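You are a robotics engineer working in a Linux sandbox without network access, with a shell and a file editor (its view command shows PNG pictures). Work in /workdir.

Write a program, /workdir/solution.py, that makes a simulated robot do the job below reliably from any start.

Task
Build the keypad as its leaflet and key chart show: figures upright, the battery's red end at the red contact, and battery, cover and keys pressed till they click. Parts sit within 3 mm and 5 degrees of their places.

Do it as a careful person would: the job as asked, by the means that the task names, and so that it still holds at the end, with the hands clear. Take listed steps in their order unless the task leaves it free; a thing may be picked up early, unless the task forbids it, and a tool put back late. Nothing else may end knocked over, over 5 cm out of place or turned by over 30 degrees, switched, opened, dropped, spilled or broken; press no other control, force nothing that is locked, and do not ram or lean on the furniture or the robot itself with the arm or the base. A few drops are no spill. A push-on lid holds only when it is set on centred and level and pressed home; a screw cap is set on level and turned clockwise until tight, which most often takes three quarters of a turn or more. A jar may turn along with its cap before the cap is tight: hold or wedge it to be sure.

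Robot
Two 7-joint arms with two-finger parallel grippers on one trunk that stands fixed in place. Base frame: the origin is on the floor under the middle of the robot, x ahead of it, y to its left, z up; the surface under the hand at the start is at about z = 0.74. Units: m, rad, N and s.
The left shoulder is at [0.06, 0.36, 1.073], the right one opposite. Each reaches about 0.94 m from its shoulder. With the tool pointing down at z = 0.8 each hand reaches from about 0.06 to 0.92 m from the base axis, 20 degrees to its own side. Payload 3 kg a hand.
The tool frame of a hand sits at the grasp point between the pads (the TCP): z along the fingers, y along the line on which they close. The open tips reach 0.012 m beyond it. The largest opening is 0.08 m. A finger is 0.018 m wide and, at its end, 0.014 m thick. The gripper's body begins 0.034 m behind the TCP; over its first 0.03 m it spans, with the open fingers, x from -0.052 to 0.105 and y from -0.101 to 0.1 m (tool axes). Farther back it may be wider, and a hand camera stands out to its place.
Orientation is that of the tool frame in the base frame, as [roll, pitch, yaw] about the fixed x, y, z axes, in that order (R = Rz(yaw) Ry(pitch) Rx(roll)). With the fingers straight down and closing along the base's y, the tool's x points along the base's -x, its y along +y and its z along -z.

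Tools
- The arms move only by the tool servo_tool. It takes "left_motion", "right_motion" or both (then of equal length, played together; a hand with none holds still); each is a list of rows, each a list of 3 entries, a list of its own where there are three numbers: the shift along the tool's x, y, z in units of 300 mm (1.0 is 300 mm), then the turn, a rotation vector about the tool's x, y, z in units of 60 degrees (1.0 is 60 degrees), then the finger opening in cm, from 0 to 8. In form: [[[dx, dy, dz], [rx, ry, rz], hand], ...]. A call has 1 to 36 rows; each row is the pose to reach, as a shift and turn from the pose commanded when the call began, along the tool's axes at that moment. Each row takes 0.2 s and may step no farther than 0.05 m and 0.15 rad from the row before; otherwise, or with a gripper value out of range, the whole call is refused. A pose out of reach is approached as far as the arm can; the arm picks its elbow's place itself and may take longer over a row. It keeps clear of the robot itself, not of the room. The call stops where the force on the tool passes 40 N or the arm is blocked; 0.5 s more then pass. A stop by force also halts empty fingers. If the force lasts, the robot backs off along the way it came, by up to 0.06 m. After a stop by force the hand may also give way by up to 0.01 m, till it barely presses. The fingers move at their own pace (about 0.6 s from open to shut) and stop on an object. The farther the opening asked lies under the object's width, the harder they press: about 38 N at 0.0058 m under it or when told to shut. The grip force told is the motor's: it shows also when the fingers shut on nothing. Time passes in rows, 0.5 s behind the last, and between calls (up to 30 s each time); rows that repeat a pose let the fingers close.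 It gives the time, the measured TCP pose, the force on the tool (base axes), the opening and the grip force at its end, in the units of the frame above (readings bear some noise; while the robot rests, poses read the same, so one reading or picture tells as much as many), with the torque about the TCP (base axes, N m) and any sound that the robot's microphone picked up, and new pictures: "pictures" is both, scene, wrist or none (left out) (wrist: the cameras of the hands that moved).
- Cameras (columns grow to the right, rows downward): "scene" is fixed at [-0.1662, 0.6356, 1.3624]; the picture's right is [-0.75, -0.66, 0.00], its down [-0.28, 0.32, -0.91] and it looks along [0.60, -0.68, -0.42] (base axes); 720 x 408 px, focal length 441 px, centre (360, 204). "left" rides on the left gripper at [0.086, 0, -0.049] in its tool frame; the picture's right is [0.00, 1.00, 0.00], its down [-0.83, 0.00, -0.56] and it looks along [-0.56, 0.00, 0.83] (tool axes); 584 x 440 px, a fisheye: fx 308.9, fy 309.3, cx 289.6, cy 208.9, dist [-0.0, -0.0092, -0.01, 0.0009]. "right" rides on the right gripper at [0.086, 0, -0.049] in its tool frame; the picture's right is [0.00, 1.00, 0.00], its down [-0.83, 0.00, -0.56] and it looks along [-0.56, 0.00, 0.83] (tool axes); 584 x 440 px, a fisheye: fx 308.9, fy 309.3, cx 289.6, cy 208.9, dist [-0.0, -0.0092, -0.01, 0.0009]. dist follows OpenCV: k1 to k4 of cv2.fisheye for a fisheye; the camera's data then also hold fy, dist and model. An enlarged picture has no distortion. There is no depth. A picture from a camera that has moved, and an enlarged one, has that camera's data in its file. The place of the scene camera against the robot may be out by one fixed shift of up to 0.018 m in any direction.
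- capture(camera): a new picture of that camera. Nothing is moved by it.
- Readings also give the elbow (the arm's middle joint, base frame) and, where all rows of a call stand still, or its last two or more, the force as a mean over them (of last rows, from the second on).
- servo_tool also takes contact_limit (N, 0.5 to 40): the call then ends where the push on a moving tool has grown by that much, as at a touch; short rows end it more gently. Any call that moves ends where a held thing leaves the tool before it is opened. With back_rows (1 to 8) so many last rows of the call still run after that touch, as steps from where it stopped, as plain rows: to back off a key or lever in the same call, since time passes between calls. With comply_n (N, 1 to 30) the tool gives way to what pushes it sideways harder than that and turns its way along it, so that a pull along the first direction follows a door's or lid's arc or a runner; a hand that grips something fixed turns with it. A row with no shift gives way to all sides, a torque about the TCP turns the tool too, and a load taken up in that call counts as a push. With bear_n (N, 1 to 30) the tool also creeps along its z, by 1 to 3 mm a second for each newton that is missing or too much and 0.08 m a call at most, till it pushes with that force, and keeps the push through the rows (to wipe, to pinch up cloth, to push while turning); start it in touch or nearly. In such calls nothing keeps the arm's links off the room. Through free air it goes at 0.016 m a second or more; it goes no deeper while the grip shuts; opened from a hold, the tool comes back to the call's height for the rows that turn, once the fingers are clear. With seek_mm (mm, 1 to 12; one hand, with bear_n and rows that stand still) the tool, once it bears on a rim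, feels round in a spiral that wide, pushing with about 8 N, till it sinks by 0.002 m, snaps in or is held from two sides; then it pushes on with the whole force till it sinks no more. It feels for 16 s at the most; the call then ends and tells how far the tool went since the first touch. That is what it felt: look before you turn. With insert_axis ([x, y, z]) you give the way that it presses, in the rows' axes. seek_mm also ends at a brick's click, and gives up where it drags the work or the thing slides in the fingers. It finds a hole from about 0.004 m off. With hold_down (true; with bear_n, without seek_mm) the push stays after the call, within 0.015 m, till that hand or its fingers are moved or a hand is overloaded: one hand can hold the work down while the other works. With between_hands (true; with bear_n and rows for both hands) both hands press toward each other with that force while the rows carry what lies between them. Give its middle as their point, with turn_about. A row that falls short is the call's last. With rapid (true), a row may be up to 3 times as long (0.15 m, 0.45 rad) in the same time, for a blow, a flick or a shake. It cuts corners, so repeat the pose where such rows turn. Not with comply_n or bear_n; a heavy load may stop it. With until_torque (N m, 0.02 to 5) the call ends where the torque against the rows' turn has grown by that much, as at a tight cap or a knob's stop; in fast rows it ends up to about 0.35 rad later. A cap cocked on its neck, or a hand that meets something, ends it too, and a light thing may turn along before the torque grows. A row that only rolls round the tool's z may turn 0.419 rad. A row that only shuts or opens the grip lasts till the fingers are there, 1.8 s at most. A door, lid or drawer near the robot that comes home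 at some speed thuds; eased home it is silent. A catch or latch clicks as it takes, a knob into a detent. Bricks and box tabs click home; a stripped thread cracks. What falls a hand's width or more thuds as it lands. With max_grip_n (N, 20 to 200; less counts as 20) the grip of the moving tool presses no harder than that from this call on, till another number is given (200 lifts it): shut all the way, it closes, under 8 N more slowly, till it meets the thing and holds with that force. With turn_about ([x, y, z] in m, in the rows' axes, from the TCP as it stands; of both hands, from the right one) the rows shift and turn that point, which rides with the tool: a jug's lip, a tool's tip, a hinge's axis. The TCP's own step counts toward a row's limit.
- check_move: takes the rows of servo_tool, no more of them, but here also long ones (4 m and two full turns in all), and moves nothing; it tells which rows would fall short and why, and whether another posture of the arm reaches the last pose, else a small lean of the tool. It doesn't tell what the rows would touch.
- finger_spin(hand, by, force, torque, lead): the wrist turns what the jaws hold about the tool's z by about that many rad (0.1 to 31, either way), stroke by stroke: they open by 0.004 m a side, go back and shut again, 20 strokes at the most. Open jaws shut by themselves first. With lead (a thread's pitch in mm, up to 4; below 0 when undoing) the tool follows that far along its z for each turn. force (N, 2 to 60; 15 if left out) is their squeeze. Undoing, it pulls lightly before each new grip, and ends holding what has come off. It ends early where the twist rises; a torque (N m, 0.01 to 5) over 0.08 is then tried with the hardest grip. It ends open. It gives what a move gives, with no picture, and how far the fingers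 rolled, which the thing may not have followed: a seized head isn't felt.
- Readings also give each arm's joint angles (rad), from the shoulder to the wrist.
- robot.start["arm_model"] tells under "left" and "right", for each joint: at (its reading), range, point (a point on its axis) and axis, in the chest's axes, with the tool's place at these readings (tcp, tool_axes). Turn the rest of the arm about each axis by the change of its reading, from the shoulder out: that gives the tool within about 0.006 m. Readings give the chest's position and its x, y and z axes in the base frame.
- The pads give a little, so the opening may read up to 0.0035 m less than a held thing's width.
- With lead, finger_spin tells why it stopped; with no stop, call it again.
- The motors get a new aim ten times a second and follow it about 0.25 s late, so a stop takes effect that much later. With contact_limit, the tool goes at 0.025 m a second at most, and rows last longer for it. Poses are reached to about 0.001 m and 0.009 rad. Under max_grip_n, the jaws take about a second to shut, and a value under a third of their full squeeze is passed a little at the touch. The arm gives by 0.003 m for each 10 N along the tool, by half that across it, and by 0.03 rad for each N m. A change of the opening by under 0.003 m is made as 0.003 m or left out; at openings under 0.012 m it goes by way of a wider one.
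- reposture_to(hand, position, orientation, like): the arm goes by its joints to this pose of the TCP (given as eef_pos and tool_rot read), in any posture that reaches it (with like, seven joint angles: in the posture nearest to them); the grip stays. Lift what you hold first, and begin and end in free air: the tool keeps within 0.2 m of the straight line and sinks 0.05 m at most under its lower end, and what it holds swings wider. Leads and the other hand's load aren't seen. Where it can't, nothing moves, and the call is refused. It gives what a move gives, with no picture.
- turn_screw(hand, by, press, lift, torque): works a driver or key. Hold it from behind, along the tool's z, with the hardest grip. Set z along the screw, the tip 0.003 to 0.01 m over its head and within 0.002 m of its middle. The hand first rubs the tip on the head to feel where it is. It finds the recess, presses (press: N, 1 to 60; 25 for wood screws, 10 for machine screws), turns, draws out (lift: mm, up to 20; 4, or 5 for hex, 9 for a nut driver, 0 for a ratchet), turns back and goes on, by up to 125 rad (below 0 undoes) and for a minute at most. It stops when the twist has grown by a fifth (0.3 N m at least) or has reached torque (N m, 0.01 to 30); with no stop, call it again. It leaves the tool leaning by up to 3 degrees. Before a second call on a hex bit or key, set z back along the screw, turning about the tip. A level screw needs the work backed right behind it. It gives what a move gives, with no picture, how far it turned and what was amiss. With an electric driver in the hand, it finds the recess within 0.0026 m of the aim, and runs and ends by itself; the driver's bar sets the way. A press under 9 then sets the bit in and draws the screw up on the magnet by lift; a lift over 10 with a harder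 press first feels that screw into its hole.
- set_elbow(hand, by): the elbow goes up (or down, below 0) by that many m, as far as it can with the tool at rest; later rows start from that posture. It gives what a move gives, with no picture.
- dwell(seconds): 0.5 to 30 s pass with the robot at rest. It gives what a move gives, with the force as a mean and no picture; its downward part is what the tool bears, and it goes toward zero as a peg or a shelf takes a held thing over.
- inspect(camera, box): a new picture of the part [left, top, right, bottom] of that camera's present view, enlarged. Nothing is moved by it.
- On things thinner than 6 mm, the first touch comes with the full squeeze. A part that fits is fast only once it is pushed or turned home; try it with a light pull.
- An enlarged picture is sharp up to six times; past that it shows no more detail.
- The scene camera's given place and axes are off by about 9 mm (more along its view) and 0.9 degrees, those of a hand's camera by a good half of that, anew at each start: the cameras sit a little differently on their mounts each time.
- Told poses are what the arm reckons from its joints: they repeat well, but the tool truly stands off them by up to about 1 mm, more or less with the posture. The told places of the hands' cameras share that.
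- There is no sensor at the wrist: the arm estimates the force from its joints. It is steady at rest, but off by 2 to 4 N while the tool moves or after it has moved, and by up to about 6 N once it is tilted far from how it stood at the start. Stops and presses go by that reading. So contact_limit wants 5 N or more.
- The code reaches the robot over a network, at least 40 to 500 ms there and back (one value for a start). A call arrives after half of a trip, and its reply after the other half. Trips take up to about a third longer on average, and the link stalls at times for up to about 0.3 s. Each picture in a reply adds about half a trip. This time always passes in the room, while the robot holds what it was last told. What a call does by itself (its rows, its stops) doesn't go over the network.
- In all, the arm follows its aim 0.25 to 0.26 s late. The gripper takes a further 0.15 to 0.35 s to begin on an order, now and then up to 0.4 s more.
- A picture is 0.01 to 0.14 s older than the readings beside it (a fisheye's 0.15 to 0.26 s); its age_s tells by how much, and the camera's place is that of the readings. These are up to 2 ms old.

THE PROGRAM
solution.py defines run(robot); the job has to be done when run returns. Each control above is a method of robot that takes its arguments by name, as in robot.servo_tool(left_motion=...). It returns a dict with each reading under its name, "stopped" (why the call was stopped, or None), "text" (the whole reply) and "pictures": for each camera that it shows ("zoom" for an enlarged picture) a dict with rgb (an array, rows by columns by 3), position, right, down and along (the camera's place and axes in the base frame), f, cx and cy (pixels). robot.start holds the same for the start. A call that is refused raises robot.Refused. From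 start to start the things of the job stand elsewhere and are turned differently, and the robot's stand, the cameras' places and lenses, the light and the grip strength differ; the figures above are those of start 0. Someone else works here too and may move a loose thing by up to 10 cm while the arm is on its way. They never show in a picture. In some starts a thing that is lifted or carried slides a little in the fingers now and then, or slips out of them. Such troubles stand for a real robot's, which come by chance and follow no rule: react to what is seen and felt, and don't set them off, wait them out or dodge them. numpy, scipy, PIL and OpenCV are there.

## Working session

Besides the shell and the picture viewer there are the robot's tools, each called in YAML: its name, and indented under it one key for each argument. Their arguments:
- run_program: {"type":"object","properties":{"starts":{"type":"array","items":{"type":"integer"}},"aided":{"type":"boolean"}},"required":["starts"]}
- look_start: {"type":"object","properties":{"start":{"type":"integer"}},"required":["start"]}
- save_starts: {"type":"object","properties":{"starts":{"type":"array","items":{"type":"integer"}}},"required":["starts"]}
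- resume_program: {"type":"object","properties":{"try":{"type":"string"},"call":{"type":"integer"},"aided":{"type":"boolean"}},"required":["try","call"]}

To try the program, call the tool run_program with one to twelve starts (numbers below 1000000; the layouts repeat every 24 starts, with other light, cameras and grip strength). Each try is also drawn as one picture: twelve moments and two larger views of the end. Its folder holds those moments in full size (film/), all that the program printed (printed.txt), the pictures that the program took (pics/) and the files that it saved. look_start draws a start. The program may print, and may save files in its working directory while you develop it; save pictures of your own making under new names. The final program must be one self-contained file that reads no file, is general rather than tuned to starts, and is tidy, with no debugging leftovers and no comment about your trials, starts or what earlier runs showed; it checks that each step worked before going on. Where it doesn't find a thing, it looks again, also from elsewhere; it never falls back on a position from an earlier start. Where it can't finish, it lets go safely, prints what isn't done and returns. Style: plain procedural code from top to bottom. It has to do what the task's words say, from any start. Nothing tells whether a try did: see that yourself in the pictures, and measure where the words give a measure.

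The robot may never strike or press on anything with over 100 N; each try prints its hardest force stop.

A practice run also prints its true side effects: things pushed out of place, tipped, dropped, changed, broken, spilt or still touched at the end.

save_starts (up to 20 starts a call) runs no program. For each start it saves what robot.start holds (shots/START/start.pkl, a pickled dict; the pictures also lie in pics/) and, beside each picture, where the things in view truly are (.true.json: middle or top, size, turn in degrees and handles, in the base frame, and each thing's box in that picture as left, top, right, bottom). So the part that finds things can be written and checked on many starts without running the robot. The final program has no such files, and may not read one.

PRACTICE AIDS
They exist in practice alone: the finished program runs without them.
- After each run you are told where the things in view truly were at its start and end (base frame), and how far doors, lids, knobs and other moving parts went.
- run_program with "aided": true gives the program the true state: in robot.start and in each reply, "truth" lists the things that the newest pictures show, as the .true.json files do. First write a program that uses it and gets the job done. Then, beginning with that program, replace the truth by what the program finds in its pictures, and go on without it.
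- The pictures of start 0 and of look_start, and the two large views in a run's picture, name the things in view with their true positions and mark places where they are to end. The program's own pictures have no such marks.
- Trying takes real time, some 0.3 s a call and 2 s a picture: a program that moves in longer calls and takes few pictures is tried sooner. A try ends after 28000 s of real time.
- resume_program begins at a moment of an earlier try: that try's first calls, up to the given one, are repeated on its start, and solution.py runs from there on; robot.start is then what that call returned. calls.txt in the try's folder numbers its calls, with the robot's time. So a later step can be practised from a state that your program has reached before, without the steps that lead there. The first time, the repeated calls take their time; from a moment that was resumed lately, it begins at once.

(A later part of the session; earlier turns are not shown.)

```bash
cd /workdir; grep -n "" runs/045_start117/log.txt | sed -n '1,400p' | awk -F: '$1>=45 && $1<=125' | cut -c1-260
```

```text
45:[ 172    354s] = look_at_seat (cover, right) None [ 1.49 -1.16  0.89 -0.59 -2.43 -0.12]sc [0.54, 0.54] v46err [-30.9  -0.1   2.1] [-0.2 -2.5  0. ] tilt 3
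46:[ 172    354s] press (cover, (-7, 0, 20), 28)
47:[ 174    361s]    * servo_tool 11 (right hand): the force on the tool passed its limit at 40 N (the readings are from after the stop); the commanded pose is now the measured one [] {'right': ([734.5, 5.1, 813.6], 0.0)}
48:[ 177    364s]  = look_at_seat (cover, right) None [ 3.12 -0.26  0.72 -0.54 -2.68 -0.07]sc [0.53, 0.53] v47err [-30.2   0.8   1.9] [-0.2 -2.8  0.1] tilt 3
49:[ 177    364s] pick (cover, {hand: right, grip: <[-6.5 -0.  24.4] [  -0. -177.   -0.]>, width: 62.20, opening: 72.20, cost: 0.09})
50:[ 179    368s]  = look_again (right, cover) None <[742.9   5.3 781.6] [ 0. -2.  0.]>sc [0.59, 0.59] v48err [-30.1   0.3   2.6] [ 0.2 -2.5  0.1] tilt 3
51:[ 188    378s] place (right, 62.20)
52:[ 191    384s]  = watch (left, right, <[-6.8  0.  24.9] [  -0. -177.   -0.]>) 1.42 [-0.22  1.2  35.24 -0.11 -0.39  0.12]sc [0.72, 0.72, 0.9] v49err [-31.7   0.9   1.7] [ 0.2 -0.4  0.2] tilt 0
53:[ 191    384s]     SLID cover [-30.38  -0.29  -0.7 ] tilt 0 open 61.3 seen [ 1.39  0.58 -0.84]
54:[ 197    390s]  = watch (left, right, <[-6.8  0.  24.9] [  -0. -177.   -0.]>) 1.06 [-0.07  0.52 10.59  0.42  0.3  -0.32]sc [0.48, 0.67, 0.9] v50err [-31.7   1.6   2.8] [ 0.5  0.3 -0.2] tilt 0
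55:[ 197    390s]     SLID cover [-30.02   0.32  -1.33] tilt 0 open 61.3 seen [ 1.77  1.69 -2.37]
56:[ 199    392s]  = watch (left, right, <[-6.8  0.  24.9] [  -0. -177.   -0.]>) 1.13 [ 0.01  0.6  10.18  0.19 -0.2   0.32]sc [0.66, 0.67, 0.89] v51err [-32.6   2.5   3.2] [ 0.3 -0.2  0.5] tilt 0
57:[ 199    392s]     SLID cover [-30.91  -0.47  -1.1 ] tilt 0 open 61.3 seen [ 1.79  2.07 -2.63]
58:[ 203    395s]  = watch (left, right, <[-6.8  0.  24.9] [  -0. -177.   -0.]>) 3.25 [ 0.69 -2.54  8.62 -0.62  0.3  -0.36]sc [0.65, 0.68, 0.9] v52err [-31.8   0.3   2.4] [-0.5  0.4 -0.2] tilt 1
59:[ 203    395s]     SLID cover [-30.99   0.39  -0.63] tilt 1 open 61.3 seen [ 0.85  0.45 -1.2 ]
60:[ 207    399s]  = watch (left, right, <[-6.8  0.  24.9] [  -0. -177.   -0.]>) 1.74 [-1.11  1.28 10.97  0.48  0.35  0.03]sc [0.62, 0.65, 0.9] v53err [-31.7   1.2   2.8] [0.7 0.3 0.2] tilt 0
61:[ 207    399s]     SLID cover [-30.18   0.24  -0.78] tilt 0 open 61.3 seen [ 1.62  1.39 -1.76]
62:[ 211    402s]  = watch (left, right, <[-6.8  0.  24.9] [  -0. -177.   -0.]>) 0.63 [ 0.2  -0.51  9.97  0.2   0.16  0.04]sc [0.63, 0.66, 0.88] v54err [-31.3   1.2   1.5] [0.3 0.2 0.2] tilt 0
63:[ 211    402s]     SLID cover [-30.21  -0.56  -1.65] tilt 0 open 61.3 seen [ 1.09  0.64 -1.36]
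64:[ 217    414s] = look_at_seat (cover, right) None [ 2.05 -0.16  0.55 -0.34 -2.73 -0.01]sc [0.54, 0.54] v55err [-30.4   0.6   2.1] [-0.2 -2.7  0.1] tilt 3
65:[ 217    414s] press (cover, (-7, 0, 20), 28)
66:[ 219    421s]    * servo_tool 11 (right hand): the force on the tool changed by as much as [] {'right': ([734.0, 6.3, 813.7], 0.0)}
67:[ 222    424s]  = look_at_seat (cover, right) None [ 2.34 -0.26  0.59 -0.32 -2.72 -0.05]sc [0.54, 0.53] v56err [-30.1   0.5   2.1] [-0.2 -2.7  0.1] tilt 3
68:[ 222    424s] press (cover, (24, 0, 20), 32)
69:[ 224    430s]    * servo_tool 12 (right hand): the force on the tool changed by as much as [] {'right': ([766.4, 5.6, 815.0], 0.0)}
70:[ 227    433s]  = look_at_seat (cover, right) None [ 3.1  -0.25  0.51 -0.32 -2.9   0.25]sc [0.54, 0.54] v57err [-30.4   0.5   2. ] [-0.2 -2.9  0.4] tilt 3
71:[ 227    433s] pick (cover, {hand: right, grip: <[-6.5 -0.  24.4] [   0. -177.   -0.]>, width: 62.20, opening: 72.20, cost: 0.09})
72:[ 229    437s]  = look_again (right, cover) None <[742.7   5.5 781.5] [ 0. -3.  0.]>sc [0.59, 0.59] v58err [-30.3   0.5   2.5] [ 0.1 -2.6  0.5] tilt 3
73:[ 237    446s] place (right, 62.20)
74:[ 240    452s]  = watch (left, right, <[-6.2  0.1 24.3] [  -0. -177.    0.]>) 0.86 [-0.6   0.12 33.93 -0.26 -0.16  0.18]sc [0.66, 0.68, 0.89] v59err [-30.9   0.4   1.3] [ 0.  -0.1  0.3] tilt 0
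75:[ 240    452s]     SLID cover [-30.34   0.2   -0.9 ] tilt 0 open 61.3 seen [ 0.6   0.75 -0.53]
76:[ 245    457s]  = watch (left, right, <[-6.2  0.1 24.3] [  -0. -177.    0.]>) 0.58 [-0.33  0.18  9.87  0.01  0.2  -0.13]sc [0.66, 0.66, 0.91] v60err [-31.7   1.8   1.7] [0.3 0.1 0. ] tilt 0
77:[ 245    457s]     SLID cover [-31.09  -0.48  -0.91] tilt 0 open 61.3 seen [ 0.68  1.31 -0.85]
78:[ 251    468s] = look_at_seat (cover, right) None [ 2.48 -1.01  0.1  -0.48 -2.68 -0.07]sc [0.55, 0.55] v61err [-30.9   0.6   1.9] [-0.2 -2.8  0.1] tilt 3
79:[ 251    468s] pick (cover, {hand: right, grip: <[23.9 -0.  25.6] [ -0. 174.   0.]>, width: 62.20, opening: 72.20, cost: 0.46})
80:[ 253    471s]  = look_again (right, cover) None <[741.9   5.4 781.4] [ 0. -2.  0.]>sc [0.64, 0.64] v62err [-31.1   0.4   2.4] [ 0.2 -2.5  0.2] tilt 3
81:[ 260    480s] place (right, 62.20)
82:[ 263    486s]  = watch (left, right, <[23.8  0.1 25.4] [ -0. 174.  -0.]>) 1.36 [-0.57  1.   34.95  0.15 -0.56  0.12]sc [0.77, 0.77, 0.89] v63err [-30.9   1.1   1.5] [ 0.4 -0.5  0.2] tilt 1
83:[ 263    486s]     SLID cover [-30.62  -0.64   3.7 ] tilt 1 open 61.3 seen [-0.03  0.63 -0.93]
84:[ 271    494s]  = watch (left, right, <[23.8  0.1 25.4] [ -0. 174.  -0.]>) 1.22 [ 0.92 -0.16 10.64  0.28 -0.15 -0.22]sc [0.79, 0.8, 0.9] v64err [-31.8   1.    1.4] [ 0.5 -0.1 -0.2] tilt 0
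85:[ 271    494s]     SLID cover [-30.85  -0.4    3.27] tilt 0 open 61.3 seen [ 0.63  0.65 -1.19]
86:[ 275    498s]  = watch (left, right, <[23.8  0.1 25.4] [ -0. 174.  -0.]>) 0.78 [-0.11 -0.3   9.66 -0.08  0.46 -0.26]sc [0.71, 0.71, 0.91] v65err [-32.    1.1   2.1] [ 0.1  0.4 -0.2] tilt 0
87:[ 275    498s]     SLID cover [-31.25  -0.72   3.64] tilt 0 open 61.3 seen [ 0.48  0.46 -1.23]
88:[ 276    500s]    * servo_tool 5 (right hand): the force on the tool changed by as much as  [] {'right': ([764.4, 5.6, 809.5], 61.3)}
89:[ 279    504s]  = watch (left, right, <[23.8  0.1 25.4] [ -0. 174.  -0.]>) 1.08 [-0.07  0.85 34.28 -0.16 -0.91 -0.15]sc [0.74, 0.74, 0.94] v66err [-30.8   0.8   1.6] [ 0.1 -1.  -0. ] tilt 1
90:[ 279    504s]     SLID cover [-30.59  -0.03   4.  ] tilt 1 open 61.3 seen [-0.08  0.87 -0.81]
91:[ 283    508s]  = watch (left, right, <[23.8  0.1 25.4] [ -0. 174.  -0.]>) 0.58 [ 0.36  0.09 10.57 -0.21 -0.17 -0.14]sc [0.72, 0.73, 0.94] v67err [-31.4   0.9   1.5] [ 0.1 -0.3 -0. ] tilt 0
92:[ 283    508s]     SLID cover [-31.51  -0.33   3.48] tilt 0 open 61.3 seen [-0.4   0.62 -0.82]
93:[ 284    510s]    * servo_tool 6 (right hand): the force on the tool changed by as much as  [] {'right': ([764.7, 5.5, 808.0], 61.0)}
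94:[ 287    514s]  = watch (left, right, <[23.8  0.1 25.4] [ -0. 174.  -0.]>) 1.28 [ 1.06  0.03 32.67 -0.22 -2.59 -0.13]sc [0.77, 0.77, 0.94] v68err [-30.8   1.1   3.7] [ 0.1 -2.7 -0. ] tilt 3
95:[ 287    514s]     SLID cover [-31.36  -0.49   6.84] tilt 3 open 61.0 seen [-0.96  0.68  0.62]
96:[ 294    521s]  = watch (left, right, <[23.8  0.1 25.4] [ -0. 174.  -0.]>) 1.06 [-0.28  0.19  9.97 -0.03 -0.03  0.42]sc [0.74, 0.74, 0.94] v69err [-31.1   1.2   0.8] [ 0.3 -0.   0.5] tilt 0
97:[ 294    521s]     SLID cover [-31.62  -0.64   2.53] tilt 0 open 61.0 seen [-0.62  0.91  0.53]
98:[ 298    524s]  = watch (left, right, <[23.8  0.1 25.4] [ -0. 174.  -0.]>) 0.34 [ 0.16  0.07 10.14  0.73  0.1  -0.11]sc [0.76, 0.76, 0.94] v70err [-31.8   1.1   1.9] [ 1. -0. -0.] tilt 1
99:[ 298    524s]     SLID cover [-32.27  -0.32   4.06] tilt 1 open 61.0 seen [-0.61  0.85  0.93]
100:[ 305    533s]  = watch (left, right, <[23.8  0.1 25.4] [ -0. 174.  -0.]>) 1.17 [-0.53 -0.6  31.98 -0.13 -2.45  0.24]sc [0.38, 0.72, 0.94] v71err [-30.6   1.4   3.8] [ 0.2 -2.6  0.4] tilt 2
101:[ 305    533s]     SLID cover [-31.62  -0.54   6.15] tilt 2 open 61.0 seen [-1.18  1.14  1.11]
102:[ 313    541s]  = watch (left, right, <[23.8  0.1 25.4] [ -0. 174.  -0.]>) 0.63 [-0.16 -0.51  9.82  0.28 -0.06 -0.06]sc [0.42, 0.74, 0.93] v72err [-31.3   0.5   0.7] [ 0.6 -0.2  0. ] tilt 1
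103:[ 313    541s]     SLID cover [-32.7   -0.24   2.49] tilt 1 open 61.0 seen [-1.37  0.42  1.88]
104:[ 317    547s]    * servo_tool 5 (right hand): the force on the tool changed by as much as  [] {'right': ([765.9, 5.6, 807.9], 61.0)}
105:[ 318    548s]  !! cover does not go onto its seat sc [] v72
106:Looking again: cover does not go onto its seat.
107:[ 320    553s] put_down (right, <[ 816.  -136.4  775.6] [-156.   90.   -0.]>, 69.00)
108:[ 322    561s]    * servo_tool 7 (right hand): the force on the tool changed by as much as  [] {'right': ([816.7, -136.5, 792.0], 61.3)}
109:[ 325    568s] take_stock (cover)
110:[ 349    620s]  = locate_big (cover) None <[ 811.4 -127.4  766.9] [  6. -14. 119.]>sc [0.72, 0.53] v83err [ 0.4  2.6 21.9] [12.4 -1.4  1.1] tilt 12
111:[ 349    620s] pick (cover, {hand: right, grip: <[-5.6  0.  25.4] [-180.   -0.    3.]>, width: 62.20, opening: 69.20, cost: 0.88})
112:[ 351    630s]  = look_again (right, cover) None <[ 810.9 -126.8  767.9] [  7. -14. 119.]>sc [0.69] v84err [-0.1  3.2 22.9] [12.6 -1.2  1.3] tilt 12
113:[ 355    637s] place (right, 62.20)
114:[ 360    652s]  = watch (left, right, <[-5.7  0.1 25.1] [-180.    0.    3.]>) 2.34 [-2.05  0.37 34.17  0.32  0.22 -0.21]sc [0.99, 0.9] v85err [-0.2  0.8  1.4] [ 0.7  0.2 -0.1] tilt 1
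115:[ 368    660s]  = watch (left, right, <[-5.7  0.1 25.1] [-180.    0.    3.]>) 0.87 [ 0.77  0.14 10.14 -0.11  0.28  0.08]sc [0.98, 0.85] v86err [-0.6  1.5  1.5] [ 0.3 -0.   0.2] tilt 0
116:[ 375    675s] = look_at_seat (cover, right) None [ 0.47 -0.98 -0.01 -0.69  0.03 -0.05]sc [0.76] v87err [0.1 0.4 0.3] [-0.3 -0.3  0.1] tilt 0
117:[ 375    675s] press (cover, (-7, 0, 20), 28)
118:[ 377    682s]    * servo_tool 11 (right hand): the force on the tool changed by as much as ['heard: snap'] {'right': ([733.3, 5.5, 811.7], 0.0)}
119:[ 380    685s]  = look_at_seat (cover, right) None [ 0.41 -0.72 -1.47 -0.65  0.06 -0.06]sc [0.72] v88err [ 0.   0.7 -0.1] [-0.2 -0.2  0.1] tilt 0
120:[ 380    685s] set_aside (7)
121:[ 380    685s]  pick (7, {hand: left, grip: <[ 0.  -1.2  9.9] [-118. -118.  -17.]>, width: 18.00, opening: 25.00, cost: 1.68})
122:[ 385    700s]   = look_again (left, 7) None <[877.2 252.7 757.3] [  0.  -0. -63.]>sc [0.99] v89err [0.2 0.7 1.3] [ 0.1 -0.1  0.5] tilt 0
123:[ 394    713s]  put_down (left, <[685.2 130.7 767.5] [  42. -158.    6.]>, 25.00)
124:[ 401    728s]   = examine_key ([684.1 130.5 756.6]) (7, <[684.5 130.1 756.7] [ -0.  -0. 120.]>) sc [1.0, 1.0] v90 err [-0.5  0.1  0.7] [ 0.2 -0.3 -0.3] tilt 0
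125:[ 401    728s] pick (7, {hand: left, grip: <[ 0.  -0.1 14.3] [-127. -127.   -0.]>, width: 18.00, opening: 25.00, cost: 0.60})
```

```bash
cd /workdir; grep -n -B14 -A12 "did not get where" runs/045_start116/log.txt | cut -c1-260
```

```text
120-[ 391    738s]    * servo_tool 9 (right hand): the force on the tool changed by as much as  ['heard: snap'] {'right': ([732.5, -170.7, 817.8], 0.0)}
121-[ 392    739s]  = look_at_seat (6, right) None clicked
122-[ 392    739s] set_aside (1)
123-[ 392    739s]  pick (1, {hand: right, grip: <[19.  -1.2 -0. ] [ 61. -81. -81.]>, width: 14.74, opening: 21.74, cost: 2.92})
124-[ 394    744s]   = look_again (right, 1) None <[587.9 200.  750.1] [-57. -76. -57.]>sc [0.86] v85err [-2.1  1.   1.1] [-86.  -26.3  -0.5] tilt 90
125-[ 403    757s]  put_down (right, <[650.6   2.  778.6] [ -0. 163.   0.]>, 21.74)
126-[ 420    802s]   = examine_key ([652.1   2.  758.6]) (1, <[653.1   2.  758.2] [-69. -70. -69.]>) sc [0.56, 0.66, 0.85, 0.53, 0.62, 0.65] v90 err [-0.9  1.   0.2] [-90.2  -0.3  -0.2] tilt 90
127-[ 420    802s] set_aside (1)
128-[ 420    802s]  pick (1, {hand: left, grip: <[11.5  0.   1.2] [  -0. -107.    0.]>, width: 20.00, opening: 30.00, cost: 0.95})
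129-[ 424    814s]   = look_again (left, 1) None <[653.2   1.8 758.1] [-69. -69. -69.]>sc [0.95] v91err [-0.8  0.8  0.1] [-89.7  -0.3   0.3] tilt 90
130-[ 430    823s]  put_down (left, <[657.   10.6 766.9] [  67. -117.   30.]>, 30.00)
131-[ 437    841s]   = examine_key ([651.8   1.7 756.9]) (1, <[655.    6.1 756.7] [ 0. -0. 61.]>) sc [0.98, 0.98] v92 err [0.  0.1 0.7] [ 0.6 -0.1  0.4] tilt 0
132-[ 437    841s] pick (1, {hand: right, grip: <[ 0.   0.  14.3] [ 127. -127.    0.]>, width: 18.00, opening: 28.00, cost: 0.22})
133-[ 438    846s]    * servo_tool 14 (left hand): the arm was blocked; the commanded pose is now the measured one [] {'left': ([459.2, 377.8, 1028.4], 29.4)}
134:[ 439    847s]  !! the left hand did not get where it was sent sc [] v92
135:Looking again: the left hand did not get where it was sent.
136-[ 440    849s] take_stock (1)
137-[ 459    892s]  = locate_big (cover) None <[ 739.5 -144.1  780.3] [ 0. -0.  0.]>sc [0.65, 0.66] v101err [-0.5  0.9  1.3] [ 0.2 -0.1  0.1] tilt 0
138-[ 461    898s]  = examine_key ([656.   6. 757.]) (1, <[654.5   6.6 757. ] [ 0. -0. 61.]>) sc [0.93, 0.93] v102 err [-0.5  0.6  1. ] [ 0.2 -0.3  0.3] tilt 0
139-[ 461    898s] pick (1, {hand: left, grip: <[ 0.1  0.  14.3] [-180.    0.    1.]>, width: 20.00, opening: 30.00, cost: 0.27})
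140-[ 464    909s]  = look_again (left, 1) None <[655.4   6.4 756.8] [-0.  0. 61.]>sc [0.98] v103err [0.4 0.4 0.8] [-0.2  0.   0.4] tilt 0
141-[ 472    920s] place (left, 20.00)
142-[ 474    924s]  = watch (left, left, <[-0.6  0.7 14.1] [-180.    1.    1.]>) 1.68 [-0.52  1.41 24.33  0.21 -1.24  0.83]sc [0.78, 0.6, 0.6] v104err [-0.4 -0.5  0.2] [ 0.3 -1.2  0.9] tilt 0
143-[ 474    924s]  !! 1 has slid too far in the fingers sc [] v104
144-Looking again: 1 has slid too far in the fingers.
145-[ 475    925s] put_down (left, <[652.    1.9 771.5] [  0. 177.  -0.]>, 27.20)
146-[ 482    940s]  = examine_key ([651.8   2.3 756.9]) (1, <[652.    2.3 756.7] [   1.   -0. -180.]>) sc [1.0, 1.0] v105 err [-1.   0.3  0.7] [-0.1 -0.4  0.4] tilt 0
147-[ 483    944s] take_stock (1)
```

```bash
cd /workdir; sed -n '1,46p' runs/045_start117/log.txt | cut -c1-260; cat src/p4*.py
```

```text
[   2      6s] take_stock (board)
[  20     48s]  calibrate (left, board)
[  32     83s]  calibrate (right, cover)
[  46    116s]  = locate_big (cover) None <[ 815.  -164.8  748.7] [-0. -0.  0.]>sc [0.79, 0.85, 0.8, 0.82, 0.83, 0.84, 0.73, 0.75, 0.79, 0.81, 0.84, 0.76, 0.79] v18err [ 0.   0.2 -0.3] [-0.2 -0.3  0. ] tilt 0
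[  48    119s]  = locate_big (case) None <[739.8   5.3 749.5] [-0.  0.  0.]>sc [0.91] v19err [-0.2  0.3  0.5] [-0.1  0.1  0.1] tilt 0
[  51    128s]  = locate_big (board) None <[816.  175.1 758.9] [-0. -0. -0.]>sc [0.84] v20err [ 0.   0.1 -0.1] [-0.2 -0.1 -0. ] tilt 0
[  55    137s]  = examine_battery ([828.  280.  755.7]) <[816.2 289.8 756.3] [-1. -0. 48.]> sc [0.86] v22 err [ 0.2 -0.2  0.3] [-0.7 -0.8 -0.8] tilt 72
[  57    148s]     ~ servo_tool left swivel 57 [ 0.13  1.28  0.97  0.94 -0.96  1.3  -2.68] [711. -75. 854.] dt 5
[  58    148s]  = examine_key ([730.  -76.  756.1]) (2, <[730.3 -76.7 756.7] [ 0. -0. 51.]>) sc [0.92, 0.93] v23 err [0.3 0.3 0.7] [0.4 0.  0.6] tilt 0
[  61    152s]  = examine_key ([ 620.  -108.   756.1]) (8, <[ 620.2 -108.9  757. ] [ 0. -0. 51.]>) sc [0.99, 0.99] v24 err [0.2 0.1 1. ] [0.3 0.  0.2] tilt 0
[  63    155s]  = examine_key ([ 656.  -224.   756.1]) (6, <[ 655.4 -222.7  757.1] [ -0.   0. -95.]>) sc [0.99, 0.99] v25 err [0.4 0.3 1.1] [-0.1  0.2 -0.2] tilt 0
[  65    158s]  = examine_key ([616.   42.  756.1]) (5, <[616.2  42.4 756.4] [  1.  -0. -30.]>) sc [0.85, 0.85] v26 err [0.2 0.4 0.4] [ 0.5 -0.3 -0. ] tilt 0
[  67    162s]  = examine_key ([ 614.  -180.   756.1]) (3, <[ 615.2 -180.7  756.4] [  0.  -1. 131.]>) sc [0.91, 0.91] v27 err [0.2 0.3 0.4] [ 0.4 -0.2 -0.3] tilt 0
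[  71    173s]  = examine_key ([ 766.  -250.   756.1]) (4, <[ 764.8 -250.   756.3] [ 0. -0. 20.]>) sc [0.99, 0.99] v28 err [-0.2  0.   0.3] [ 0.3 -0.1  0.4] tilt 0
[  73    177s]  = examine_key ([574.   50.  756.1]) (0, <[575.8  51.2 756.3] [   0.    0. -131.]>) sc [0.96, 0.96] v29 err [-0.2  0.2  0.3] [ 0.1 -0.3  0. ] tilt 0
[  75    181s]  = examine_key ([ 616.  -296.   756.1]) (9, <[ 614.9 -296.8  756.7] [ -0.   0. 175.]>) sc [1.0, 1.0] v30 err [-0.1  0.2  0.7] [-0.1 -0.2  0.2] tilt 0
[  77    185s]  = examine_key ([610.  118.  756.1]) (C, <[610.8 117.4 756.4] [   0.   -0. -141.]>) sc [0.97, 0.97] v31 err [-0.2  0.4  0.4] [-0.  -0.  -0.7] tilt 0
[  80    195s]  = examine_key ([876.  252.  756.1]) (7, <[876.8 252.7 756.9] [  0.  -0. -63.]>) sc [0.97, 0.97] v32 err [-0.2  0.7  0.9] [ 0.1 -0.3  0.3] tilt 0
[  82    198s]  = examine_key ([888.  104.  756.1]) (=, <[889.1 104.3 756.7] [  0.  -0. -72.]>) sc [0.92, 0.92] v33 err [0.1 0.3 0.7] [ 0.  -0.5  0.5] tilt 0
[  84    201s]  = examine_key ([632.  314.  756.1]) (1, <[631.6 319.1 757.2] [  0.  -0. -93.]>) sc [1.0, 1.0] v34 err [-0.4  0.1  1.2] [ 0.  -0.4  0.2] tilt 0
[  84    201s] pick (board, {hand: left, grip: <[55.5 -0.  24.5] [ -0. 163.  -0.]>, width: 53.80, opening: 63.80, cost: 0.40})
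[  86    206s]  = look_again (left, board) None <[816.  175.1 759.2] [ 0. -0.  0.]>sc [0.75] v35err [-0.   0.1  0.2] [ 0.  -0.1  0.1] tilt 0
[  95    218s] place (left, 53.80)
[  98    225s]  = watch (right, left, <[55.3  0.9 23.5] [  0. 163.  -0.]>) 3.36 [ 0.02  3.1  52.63 -0.37  0.42 -0.2 ]sc [0.71, 0.88] v36err [-0.9  1.1  0.1] [-0.3  0.4 -0.1] tilt 0
[ 104    232s]  = watch (right, left, <[55.3  0.9 23.5] [  0. 163.  -0.]>) 0.57 [-0.02 -0.29 14.27  0.59  0.21  0.19]sc [0.74, 0.9] v37err [-0.9  0.5 -0.4] [0.5 0.3 0.3] tilt 1
[ 110    242s] = look_at_seat (board, left) None [ 0.42 -0.41 -0.71 -0.1   0.04 -0.1 ]sc [0.95, 0.78] v38err [ 0.4 -0.1  0.2] [-0.1  0.1 -0. ] tilt 0
[ 110    242s] set_aside (battery)
[ 110    242s]  pick (battery, {hand: left, grip: <[ 0.  -1.   9.3] [-121. -121.  -12.]>, width: 29.63, opening: 37.63, cost: 0.80})
[ 112    252s]   = look_again (left, battery) None <[816.1 290.3 756.9] [-1. -0. 49.]>sc [0.9] v39err [0.1 0.3 0.9] [-0.4 -0.4 -0.3] tilt 72
[ 118    262s]  put_down (left, <[685.  114.  766.5] [   0. -169.    0.]>, 37.63)
[ 122    272s] pick (battery, {hand: left, grip: <[ 0.  -0.   7.9] [-127. -127.   -0.]>, width: 14.00, opening: 24.00, cost: 0.03})
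[ 124    275s]  = look_again (left, battery) None <[684.3 114.2 756.3] [-0. -0. 90.]>sc [0.85] v40err [0.3 0.2 0.3] [-0.  -0.4 -0.2] tilt 68
[ 130    285s] place (left, 14.00)
[ 132    289s]  = watch (left, left, <[-0.2  0.3  7.9] [-127. -127.   -0.]>) 0.87 [ 0.33  0.66 50.99 -0.52 -0.15  0.4 ]sc [0.67, 0.72] v41err [-0.2  0.8  0.5] [-0.5 -0.   0.4] tilt 68
[ 140    297s]  = watch (left, left, <[-0.2  0.3  7.9] [-127. -127.   -0.]>) 0.19 [-0.04  0.16 14.58 -0.16 -0.17 -0.1 ]sc [0.85, 0.78] v42err [0.5 0.2 0.1] [-0.2  0.  -0.1] tilt 68
[ 141    300s]    * servo_tool  ['heard: snap'] {'left': ([753.1, 4.9, 778.7], 12.7)}
[ 144    305s] = look_at_seat (battery, left) None clicked
[ 144    305s] pick (cover, {hand: right, grip: <[-6.9  0.  24.4] [   0. -180.   -0.]>, width: 62.20, opening: 72.20, cost: 0.29})
[ 147    316s]  = look_again (right, cover) None <[ 814.2 -165.9  749.1] [-0. -0.  0.]>sc [0.49, 0.5] v43err [-30.8   0.1   0.1] [-0.3 -0.3  0.1] tilt 0
[ 156    328s] place (right, 62.20)
[ 159    336s]  = watch (left, right, <[-6.9 -0.2 24.3] [  -0. -180.   -0.]>) 1.28 [-0.31  0.19 34.65 -0.24 -0.08  0.54]sc [0.63, 0.63, 0.89] v44err [-31.7   1.3   0.9] [ 0.1 -0.   0.6] tilt 0
[ 159    336s]     SLID cover [-31.79  -0.76   0.07] tilt 0 open 61.3 seen [-0.11  0.69 -0.86]
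[ 166    343s]  = watch (left, right, <[-6.9 -0.2 24.3] [  -0. -180.   -0.]>) 0.95 [-0.73  0.49 10.67 -0.08  0.45 -0.04]sc [0.64, 0.66, 0.91] v45err [-32.1   1.5   2.9] [0.3 0.4 0.1] tilt 0
[ 166    343s]     SLID cover [-31.85  -0.05   1.03] tilt 0 open 61.3 seen [ 0.26  1.32 -1.74]
[ 172    354s] = look_at_seat (cover, right) None [ 1.49 -1.16  0.89 -0.59 -2.43 -0.12]sc [0.54, 0.54] v46err [-30.9  -0.1   2.1] [-0.2 -2.5  0. ] tilt 3
[ 172    354s] press (cover, (-7, 0, 20), 28)


# ---------------------------------------------------------------------------- finding the parts

# Colours relative to the mat's: log green, log red over green, log blue over green.
COLOURS = dict(mat=(-0.1, 0, 0), board=(-0.15, -0.57, -0.35), slate=(-0.5, 0.23, 0.19), cream=(0.45, 0.3, 0),
               white=(0.45, 0.29, 0.095), pink=(0, 0.68, 0.16), mint=(0.4, -0.13, -0.06), red=(-0.55, 1.25, 0),
               tan=(0.1, 0.8, -0.55), blue=(-0.1, -0.35, 0.7))

# For each big part: its colours, the heights over the mat at which it may rest, and the height of the face that shows.
LOOKS = dict(case=(['cream', 'white'], [0], 22), board=(['board'], [6], 2), cover=(['slate'], [0, 30], 9))

# A coarser plan of the bench, onto which the views are laid.
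CELL = 2
GRID = np.dstack(np.meshgrid(MAP[0] + np.arange(0, MAP[2], CELL), MAP[1] + np.arange(0, MAP[3], CELL), indexing='ij'))


def tones(view):
    logs = np.log(cv2.GaussianBlur(view['rgb'].astype(np.float32), (0, 0), 1) + 2)
    return np.dstack([logs[..., 1], logs[..., 0] - logs[..., 1], logs[..., 2] - logs[..., 1]])


def coloured(view, *colours):
    """The pixels that are of one of these colours."""
    if 'colours' not in view:
        relative = (tones(view) - tint[view['hand']]).astype(np.float32)
        distances = [norm((relative - tone) * (0.2, 1, 1), axis=2) for tone in COLOURS.values()]
        view['colours'] = np.argmin(distances, axis=0)
    return np.isin(view['colours'], [list(COLOURS).index(colour) for colour in colours])


def covered(view, things):
    """The pixels that these things take up."""
    mask, blend = np.zeros(view['rgb'].shape[:2], np.uint8), np.linspace(0, 0.5, 6)[:, None, None, None]
    for pose, boxes in things:
        for box in boxes:
            ends = carry(inv(camera(view)) @ pose, corners(box))
            points = (ends * blend + ends[:, None] * (1 - blend)).reshape(-1, 3)
            if points[:, 2].max() > 10:
                cv2.fillConvexPoly(mask, cv2.convexHull(np.int32(pixels(view, points[points[:, 2] > 10]))), 1)
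    return cv2.dilate(mask, disc(3)) > 0


def flatten(view, image, z):
    """An image of the view laid out on the plan at this height; zero where the view does not reach."""
    lens = np.float32(inv(camera(view)) @ shift(z=z))
    places = np.float32(pixels(view, np.float32(GRID) @ lens[:3, :2].T + lens[:3, 3]))
    return cv2.remap(np.float32(image), places, None, cv2.INTER_LINEAR)


def share(views, masks, z):
    """For each cell of the plan, the share of the views onto it in which it lies in the mask."""
    hits = sum(flatten(view, mask & view['open'], z) for view, mask in zip(views, masks))
    return hits / np.maximum(sum(flatten(view, view['open'], z) for view in views), 2)


def leave_out(views, names, more=()):
    """Marks in each view what neither the hands, nor these parts, nor any more things take up."""
    for view in views:
        view['open'] = ~covered(view, [*view['hands'], *more, *bodies({name: where[name] for name in names})])


def survey():
    """Wide views of the bench from both hands."""
    views = []
    for hand in HANDS:
        jaws[hand], target = 80, np.array([740, 200 * SIDE[hand], bench['level']])
        for yaw in (1.3, 0, -1.5, -2.8):
            look_from([hand], target, 420, (yaw + variation()) * SIDE[hand])
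            views.append(zoom(hand, carry(shift(*target), corners((-400, 400, -400, 400, 0, 0)))))
        if hand not in tint:
            learn_camera(hand, views[-4:])
    return views


def learn_camera(hand, views):
    """A first measure of the camera's mount, from the fingers, and the mat's colour as this camera shows it."""
    guesses = [shift(*step) for step in product((0, -5, 5, -10, 10, -15, 15), repeat=3)]
    still = [dict(view, tool=np.eye(4), hands=[(shift(z=-500), np.zeros((1, 6)))]) for view in views]
    pose, _ = best_fit(still, finger_shape(views[0]['opening']), guesses, np.repeat([20, 0.002], 3), list(where))
    mount[hand] = inv(pose) @ mount[hand]
    middle = (abs(GRID - (720, 0)) < (150, 250)).all(axis=2)
    samples = np.vstack([flatten(view, tones(view), bench['level'])[middle] for view in views])
    samples = samples[samples[:, 0] > 2]
    tone = np.median(samples[samples[:, 1] < np.median(samples[:, 1])], axis=0)
    for _ in range(3):
        tone = np.median(samples[norm((samples - tone)[:, 1:], axis=1) < 0.08], axis=0)
    tint[hand] = tone


def rough_pose(views, name):
    """Where a big part is, either way round: the best rectangle of its colours. Of the case only the walls count."""
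    colours, rests, face = LOOKS[name]
    if name == 'cover' and name in built:
        colours, rests = ['slate', 'cream', 'white', 'pink', 'mint'], [30]
    around, best = 2 * CELL * np.dstack(np.mgrid[-30:31, -30:31]), (-np.inf, None)
    in_view = np.uint8((abs(GRID[::2, ::2] - (720, 0)) < (230, 500)).all(axis=2))
    for rest in rests:
        plan = share(views, [coloured(view, *colours) for view in views], bench['level'] + rest + face)
        plan = cv2.resize(plan, None, fx=0.5, fy=0.5, interpolation=cv2.INTER_AREA)
        for yaw in np.arange(-18, 18) * PI / 36:
            outside = (abs(around @ turn(z=yaw)[:2, :2]) - SHAPES[name]['bounds'][1:4:2]).max(axis=2)
            inner, rim = (outside < 0) & (outside > (-10 if name == 'case' else -99)), (outside > 4) & (outside < 20)
            _, score, _, (j, i) = cv2.minMaxLoc(cv2.filter2D(plan, -1, inner / inner.sum() - rim / rim.sum()), in_view)
            if score > best[0]:
                best = score, shift(*GRID[2 * i, 2 * j] + 1, bench['level'] + rest) @ turn(z=yaw)
    return best[1]


def map_bench(views):
    """Outlines the mat, and gives heights to all that is no known part: the leaning cards behind, the heaps beside."""
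    level = bench['level']
    leave_out(views, where)
    labels, _ = ndimage.label(share(views, [coloured(view, 'mat') for view in views], level) > 0.6)
    sizes = np.bincount(labels.ravel())
    middle, size, angle = cv2.minAreaRect(np.float32(GRID[(labels > 0) & (sizes[labels] > 1000)]))
    pose = shift(*middle, level) @ turn(z=np.radians(angle))
    bench['mat'] = pose, np.array([[-size[0] / 2, size[0] / 2, -size[1] / 2, size[1] / 2, -1, 0]])
    on_mat = (abs((GRID - middle) @ pose[:2, :2]) < np.array(size) / 2).all(axis=2)
    x, outside = GRID[..., 0], CELL * ndimage.distance_transform_edt(~on_mat)
    front, behind = x < x[on_mat].min(), x > x[on_mat].max() - 10
    other = np.where(on_mat, share(views, [~coloured(view, 'mat') for view in views], level + 1) - 0.1,
                     share(views, [~coloured(view, 'cream', 'mat') for view in views], level - 2)) * ~front
    wide = cv2.morphologyEx(np.uint8((other > 0.45) | behind), cv2.MORPH_OPEN, disc(32 / CELL))
    foot = np.percentile(x[wide.argmax(axis=0), 0][on_mat.any(axis=0)], 30)
    beside = (cv2.dilate(np.maximum.accumulate(wide), disc(25 / CELL)) > 0) & (outside > 9)
    depth = CELL * ndimage.distance_transform_edt(beside)
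    heights = np.select([beside, ndimage.binary_opening(other > 0.7, np.ones((2, 2)))],
                        [np.clip(35 + 0.8 * depth, 42, 110), 4], -level)
    heights = np.where(x > foot - 4, np.maximum(heights, np.minimum(10 + 1.8 * (x - foot), 300)), heights)
    bench['clutter'] = np.kron(level + heights, np.ones((CELL, CELL))).astype(np.float32)
    bench['zone'] = (heights < 10) & (outside < 120) & ~front


def blots(views, masks, z, zone, least):
    """The places in a zone of the plan where the masks show key-sized blots at this height, the clearest first."""
    plan = share(views, masks, z)
    plan = cv2.GaussianBlur(plan, (0, 0), 5 / CELL) - cv2.GaussianBlur(plan, (0, 0), 14 / CELL)
    tops = (plan > least) & (plan == cv2.dilate(plan, disc(8 / CELL))) & zone
    return [np.r_[place, z] for place in GRID[tops][np.argsort(-plan[tops])]]


def find_spots(views):
    """Where keys and the battery's red end may lie: on the mat, beside it (keys show by shading) or on a big part."""
    leave_out(views, [name for name in where if name in built or name in BIG])
    pose, box = bench['mat']
    masks, red = [], [coloured(view, 'red') for view in views]
    for view in views:
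        shade, light = np.uint8(40 * tones(view)[..., 0]), coloured(view, 'cream', 'white')
        beside = (cv2.erode(np.uint8(light), disc(3)) > 0) & ~covered(view, [(pose, box + (-2, 2, -2, 2, -9, 0))])
        marked = np.uint8(beside & (cv2.absdiff(shade, cv2.medianBlur(shade, 31)) > 3))
        masks.append(coloured(view, 'pink', 'mint') | light & covered(view, [(pose, box + (8, -8, 8, -8, 0, 0))])
                     | (cv2.morphologyEx(marked, cv2.MORPH_CLOSE, disc(5)) > 0))
    keys = blots(views, masks, bench['level'] + 7.4, bench['zone'], 0.12)[:28]
    reds = blots(views, red, bench['level'] + 7, bench['zone'], 0.1)
    layers = [('cover', 22, [])]
    if 'cover' not in built:
        walls, display = (where['case'], SHAPES['case']['boxes'][1:]), (where['board'], SHAPES['board']['boxes'][1:2])
        layers += [('board', 9, [walls, display]), ('board', 28, [walls])]
    for name, rise, pale in layers:
        leave_out(views, [key for key in built if key in KEYS], pale)
        z, zone = where[name][2, 3] + rise, within(name, where[name], GRID, 0)
        reds += blots(views, red, z, zone, 0.1)
        for colours, least in ((('cream', 'pink', 'mint'), 0.3), (('cream', 'white', 'pink', 'mint'), 0.45)):
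            spots = blots(views, [coloured(view, *colours) for view in views], z, zone, least)
            keys = keys + spots if rise > 23 else spots + keys     # the display's pale top gives false spots
    return keys, reds


def read_figure(views, pose):
    """The figure on a key, the key's pose by it, and how well it matches."""
    x, y = 0.65 * np.mgrid[11.5:-12:-1, 11.5:-12:-1]
    best = (0, None, pose)
    for view, flip in product(views, [np.eye(4), turn(x=PI), turn(y=PI), turn(z=PI)]):
        if unit(carry(inv(pose @ flip), camera(view)[:3, 3]))[2] < 0.3:
            continue
        face = sample(blurred(view, 1), project(view, pose @ flip, np.dstack([x, y, 7.37 + 0 * x]))).mean(axis=2)
        ink = cv2.GaussianBlur(cv2.morphologyEx(face, cv2.MORPH_BLACKHAT, disc(3)), (0, 0), 0.6)
        for name, dots in FIGURES.items():
            figure = np.unpackbits(np.frombuffer(bytes.fromhex(dots), np.uint8)).reshape(24, 16)
            figure = cv2.GaussianBlur(np.pad(np.float32(figure), ((0, 0), (4, 4))), (0, 0), 0.7)
            match = unit(ink.ravel() - ink.mean()) @ unit(figure.ravel() - figure.mean())
            best = max(best, (match, name, pose @ flip), key=lambda option: option[0])
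    return best[1:] if best[0] > 0.78 else (None, pose)


def close_view(spot, size, yaw, hands=HANDS):
    hand = look_from(hands, spot, 165, yaw, names=['?'])
    return zoom(hand, carry(shift(*spot), corners((-size, size, -size, size, 0, 0))))


def examine_key(spot):
    """Measures and reads a key near a spot: in one view if it stands upright on the mat, else from all round."""
    form, yaws = SHAPES['key'], np.arange(8) * PI / 8
    views = [close_view(spot, 28, None)]
    pose, _ = best_fit(views, form, scattered(shift(*spot), 4, yaws), KNOWN, ['?'])
    pose, score = best_fit(views, form, [pose], LOOSE, ['?'], reach=7)
    name, pose = read_figure(views, pose)
    if name and score > 0.7 and pose[2, 2] > 0.995 and abs(pose[2, 3] - 7.4 - bench['level']) < 2:
        return name, pose
    sides = [np.eye(4), turn(x=PI / 2), turn(y=PI / 2)]
    guesses = [guess for side in sides for guess in scattered(shift(*spot) @ side, 6, yaws, 2)]
    pose, score = best_fit(views, form, guesses, LOOSE, ['?'])
    if score < 0.4 and spot[2] < bench['level'] + 12:
        return None, None
    eye, yaw = camera(views[0])[:3, 3], yaw_of(views[0]['hand'], views[0]['tool'])[0]
    places = [eye + (place - eye) * (spot[2] + z - eye[2]) / (place[2] - eye[2])
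              for place, heights in ((pose[:3, 3], (-7, -2, 3, 9)), (spot, (-3, 3))) for z in heights]
    attitudes = [turn(z=yaw) @ side for side in sides for yaw in yaws]
    attitudes += [turn(*vector) for vector in Rotation.random(120, random_state=0).as_rotvec()]
    guesses = [shift(*place) @ attitude for place in places for attitude in attitudes]
    for swing in (2.1, -2.1, 1, -1, 3.1):
        views.append(close_view(spot, 32, yaw + swing, [views[0]['hand']]))
        if len(views) > 2:
            pose, score = best_fit(views, form, guesses if len(views) < 4 else [pose], LOOSE, ['?'])
            name, pose = read_figure(views, pose)
            if name or score < 0.4:
                break
    if not name and pose[2, 2] > 0:
        pose = pose @ turn(x=PI)
    big_parts = solids(bodies({part: where[part] for part in BIG}, 'cores'))
    buried = blocked(pose[None, :3, 3], pose[:3, 3], big_parts).any()
    return (name, pose) if name or score > SURE['key'] and not buried else (None, None)


def levelled(pose):
    """The battery's pose, rolled so that its x is level."""
    across = unit(np.cross(pose[:3, 1], (0, 0, 1)))
    return np.vstack([np.c_[across, pose[:3, 1], np.cross(across, pose[:3, 1]), pose[:3, 3]], (0, 0, 0, 1)])


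def red_end_shows(views, pose):
    """Whether the battery is red at the end where this pose has it red, and not at the other."""
    ends = np.array([list(product((-4, -2, 0, 2, 4), (13 * end, 16 * end, 19 * end), (5,))) for end in (-1, 1)])
    red = sum(sample(np.float32(coloured(view, 'red')), project(view, pose, ends)).mean(axis=1) for view in views)
    return red[0] - red[1] > 0.3


def examine_battery(spot):
    """Measures the battery from two sides of its red end."""
    views = [close_view(spot, 55, None)]
    views.append(close_view(spot, 55, yaw_of(views[0]['hand'], views[0]['tool'])[0] + 1.4, [views[0]['hand']]))
    guesses = [shift(*spot) @ turn(z=yaw) @ shift(z=z) @ turn(x=tilt) @ shift(y=16)
               for yaw in np.arange(32) * PI / 16 for z, tilt in ((0, 0), (-8, 0), (-8, 0.2), (3, -0.2))]
    pose, score = best_fit(views, SHAPES['battery'], guesses, LOOSE, ['battery'])
    return levelled(pose) if score > SURE['battery'] and red_end_shows(views, pose) else None


def leaning_pose(views, name):
    """The pose, near the rough one, in which the plate of the board or cover best fills out its colour in the views."""
    start, plate = shift(z=bench['level'] + 20 - where[name][2, 3]) @ where[name], corners(SHAPES[name]['boxes'][0])
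    gains = [np.float32(coloured(view, *LOOKS[name][0]))[::2, ::2] - 0.3 for view in views]

    def misfit(step):
        total = 0
        for view, gain in zip(views, gains):
            hull = cv2.convexHull(np.int32(project(view, nudged(start, step), plate) / 2))
            total -= gain[cv2.fillConvexPoly(np.zeros(gain.shape, np.uint8), hull, 1) > 0].sum()
        return total

    limits = np.array([35, 35, 22, 0.9, 0.9, 0.35])
    best = differential_evolution(misfit, np.c_[-limits, limits], maxiter=80, tol=0, seed=0, polish=False)
    return nudged(start, best.x)


def locate_big(name):
    """Measures a big part from close by, whichever way round it lies; from three sides if it does not lie flat."""
    hand = look_from(HANDS, where[name][:3, 3], 240, variation(), names=list(where))
    views = [zoom(hand, outline(name, 15))]
    yaws = (0,) if name == 'case' and bench['rests'] else (0, PI)     # only the empty case tells its ends apart
    found = measure(views[0], name, KNOWN if name == 'case' else LOOSE, scattered(where[name], 5, yaws, 2))
    if name != 'case' and name not in clicked and not (found and where[name][2, 2] > 0.998):
        for yaw in (-1.6, 1.2):
            look_from([hand], where[name][:3, 3], 270, yaw * SIDE[hand], names=list(where))
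            views.append(zoom(hand, outline(name, 30)))
        pose = leaning_pose(views, name)
        guesses = [guess for yaw in yaws for guess in scattered(pose @ turn(z=yaw), 4)]
        where[name], score = best_fit(views, SHAPES[name], guesses + [where[name]], LOOSE, [name])
        found = score > 0.35
    if not found:
        raise Trouble(f'the {name} is not to be seen')


def cover_over_case():
    return within('cover', where['cover'], carry(where['case'], SHAPES['case']['skin'])[:, :2], -8).any()


def find_big_parts(views):
    """Finds and measures the cover and, unless it lies over them, the case and the board."""
    names = []
    leave_out(views, [])
    for name in ('cover', 'case', 'board'):
        pose = rough_pose(views, name)
        if name in where and pose[:3, 0] @ where[name][:3, 0] < 0:
            pose = pose @ turn(z=PI)
        if name not in where or not near(where[name], pose, 13, 0.15):
            note_pose(name, pose)
        names.append(name)
        if 'board' in built and cover_over_case():
            break
    map_bench(views)
    for hand in HANDS:
        if hand not in link['calibrated']:
            calibrate(hand, max(('board', 'cover'), key=lambda name: SIDE[hand] * where[name][1, 3]))
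    for name in names:
        if name == 'case':
            bench['level'] = bench['level'] if bench['rests'] else where['cover'][2, 3]
            note_pose(name, fallen(name, where[name])[0])
        locate_big(name)
    bench['rests'] = bench['rests'] or [(where['board'], RAILS)]
    if 'board' in names and not on_seat('board', 3):
        del built[1:]


def take_stock(doubtful):
    """Looks over the whole bench and brings all poses up to date; the doubtful part is measured anew in any case."""
    link['surveys'] += 1
    views = survey()
    find_big_parts(views)
    map_bench(views)
    keys, reds = find_spots(views)
    last_places = [pose[:2, 3] for pose in where.values()]
    for name in [name for name in where if name not in built and name not in BIG]:
        mark, spots = carry(where[name], (0, -16 * (name == 'battery'), 0)), reds if name == 'battery' else keys
        if name == doubtful or not any(norm(spot[:2] - mark[:2]) < 6 for spot in spots):
            del where[name]
    for spot in reds[:6]:
        if 'battery' not in where and (pose := examine_battery(spot)) is not None:
            where['battery'] = pose
    for spot in sorted(keys, key=lambda spot: all(norm(spot[:2] - place) > 12 for place in last_places)):
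        known = [pose[:2, 3] for name, pose in where.items() if kind(name) == 'key']
        if len(known) < len(KEYS) and all(norm(spot[:2] - place[:2]) > 14 for place in known + reds[:1]):
            name, pose = examine_key(spot)
            if pose is not None and all(norm(pose[:2, 3] - place) > 10 for place in known):
                where[name if name and name not in built else f'unread key at {spot}'] = pose
    bench['level'] = np.median([bottom(name, pose) for name, pose in where.items() if name not in built[1:]])
    map_bench(views)
```

```bash
cd /workdir; cat dev/lib.py; cat dev/sv2.py; cat dev/ed.py; grep -h "look_again (.*cover)" runs/0[3-4]*/log.txt | sed -E 's/.*sc (\[[^]]*\]).*err (\[[^]]*\]).*/\1 \2/' | sort | head -30; grep -h "look_again (.*cover)" runs/0[3-4]*/log.txt | wc -l
```

```text
import sys, pickle, glob, time
src = ''.join(open(f).read() for f in sorted(glob.glob('/workdir/src/p*.py')))
exec(src)
def load(path):
    D = pickle.load(open(path, 'rb'))
    mount.update(D['mount'])
    for v in D['views']:
        if 'jpg' in v: v['rgb'] = cv2.imdecode(v.pop('jpg'), 1)
    return D
def montage(images, cols, out, scale=1.0, rot=True):
    ims = [cv2.resize(np.ascontiguousarray(i[::-1, ::-1] if rot else i), None, fx=scale, fy=scale, interpolation=cv2.INTER_AREA) for i in images]
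    h = max(i.shape[0] for i in ims); w = max(i.shape[1] for i in ims)
    rows = (len(ims) + cols - 1) // cols
    M = np.zeros((rows * h, cols * w, 3), np.uint8)
    for k, i in enumerate(ims):
        M[k // cols * h:k // cols * h + i.shape[0], k % cols * w:k % cols * w + i.shape[1]] = i
    cv2.imwrite(out, M[..., ::-1])
def overlay(view, form, pose, img=None, col=(255, 0, 0), screens=None, reach=1):
    img = view['rgb'].copy() if img is None else img
    pts, planes, w = trace(view, form, pose, reach, screens)
    if len(pts):
        px = pixels(view, carry(inv(camera(view)) @ pose, pts))
        for p in px:
            cv2.circle(img, (int(round(p[0] * 8)), int(round(p[1] * 8))), 8, col, -1, cv2.LINE_AA, 3)
    return img
import json
TN = {'circuit board':'board','battery cell':'battery','keypad cover':'cover','keypad case':'case'}
TN.update({w+' key cap':k for w,k in zip('zero one two three four five six seven eight nine clear total'.split(),'0123456789C=')})
def truth_of(s):
    T = {}
    for f in glob.glob(f'/workdir/shots/{s}/pics/*.true.json'):
        j = json.load(open(f))
        for t in (j if isinstance(j, list) else j['things']): T[t['name']] = t
    return T
def truth_pose(t):
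    n = TN[t['name']]; c = 1000 * np.array(t['centre'])
    if n in ('board', 'cover', 'case'): c[2] = 1000 * t['foot_top_z'][0]
    return shift(*c) @ turn(z=np.radians(t['yaw'] + 90))
def truth_where(s):
    W = {TN[n]: truth_pose(t) for n, t in truth_of(s).items() if n in TN}
    W['case'] = shift(W['board'][0, 3] - 76, W['board'][1, 3] - 170, 749)
    return W
# montage of views from several runs: sv2.py run:v run:v ...
exec(open('/workdir/dev/lib.py').read())
ims = []; cache = {}
for a in sys.argv[1:]:
    r, n = a.split(':'); n = int(n)
    if r not in cache:
        cache.clear(); cache[r] = load(glob.glob(f'/workdir/runs/{r}*')[0] + '/views.pkl')
    v = cache[r]['views'][n]; img = np.ascontiguousarray(v['rgb'][::-1, ::-1]); cv2.putText(img, a, (5, 20), 0, 0.6, (255,255,0), 2); ims.append(img)
montage(ims, min(3, len(ims)), '/workdir/dev/m.png', 1, rot=False)
def sub(path, old, new):
    path = '/workdir/src/' + {1:'p1_shapes',2:'p2_arm',3:'p3_eye',4:'p4_survey',5:'p5_plan',6:'p6_work'}[path] + '.py'
    s = open(path).read()
    assert s.count(old) == 1, (path, old, s.count(old))
    open(path, 'w').write(s.replace(old, new))
def block(path, start, end, new):
    path = '/workdir/src/' + {1:'p1_shapes',2:'p2_arm',3:'p3_eye',4:'p4_survey',5:'p5_plan',6:'p6_work'}[path] + '.py'
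    s = open(path).read()
    a = s.index(start); b = s.index(end, a + 1) if end else len(s)
    open(path, 'w').write(s[:a] + new + s[b:])
[0.49, 0.5] [-30.8   0.1   0.1]
[0.57, 0.57] [-12.6  -3.2  23. ]
[0.59, 0.59] [-30.1   0.3   2.6]
[0.59, 0.59] [-30.3   0.5   2.5]
[0.63, 0.64] [-0.6  0.6 -0.2]
[0.64, 0.64] [-31.1   0.4   2.4]
[0.64, 0.65] [-0.2 -0.3 -0.2]
[0.66] [0.1 0.  0.3]
[0.67] [ 0.3 -0.7  0.4]
[0.67] [ 0.9 -0.3  3.5]
[0.67] [-0.  -0.6  1. ]
[0.68] [-0.   4.  20.2]
[0.68] [-0.1  0.1  0.4]
[0.68] [-0.1 -0.   0.7]
[0.68] [-0.1 -0.1  0.3]
[0.68] [-0.1 -0.5 -0.3]
[0.68] [-0.6  0.   0.3]
[0.69] [ 0.2 -0.8  0.5]
[0.69] [-0.1  3.2 22.9]
[0.71] [ 0.  -0.3  0.3]
[0.71] [ 0.1 -0.2  0.4]
[0.71] [-1.   0.5 -0.4]
[0.71] [0.  0.2 0.7]
[0.72] [-0.3  3.4 20.9]
[0.72] [-1.1 -0.  -1.7]
[0.73] [ 0.1  4.1 20.7]
[0.73] [ 0.2 -0.3  0.8]
[0.73] [ 0.4 -1.   0.6]
[0.73] [-0.  -0.2  0.1]
[0.73] [-0.3 -0.9  0.1]
87
```

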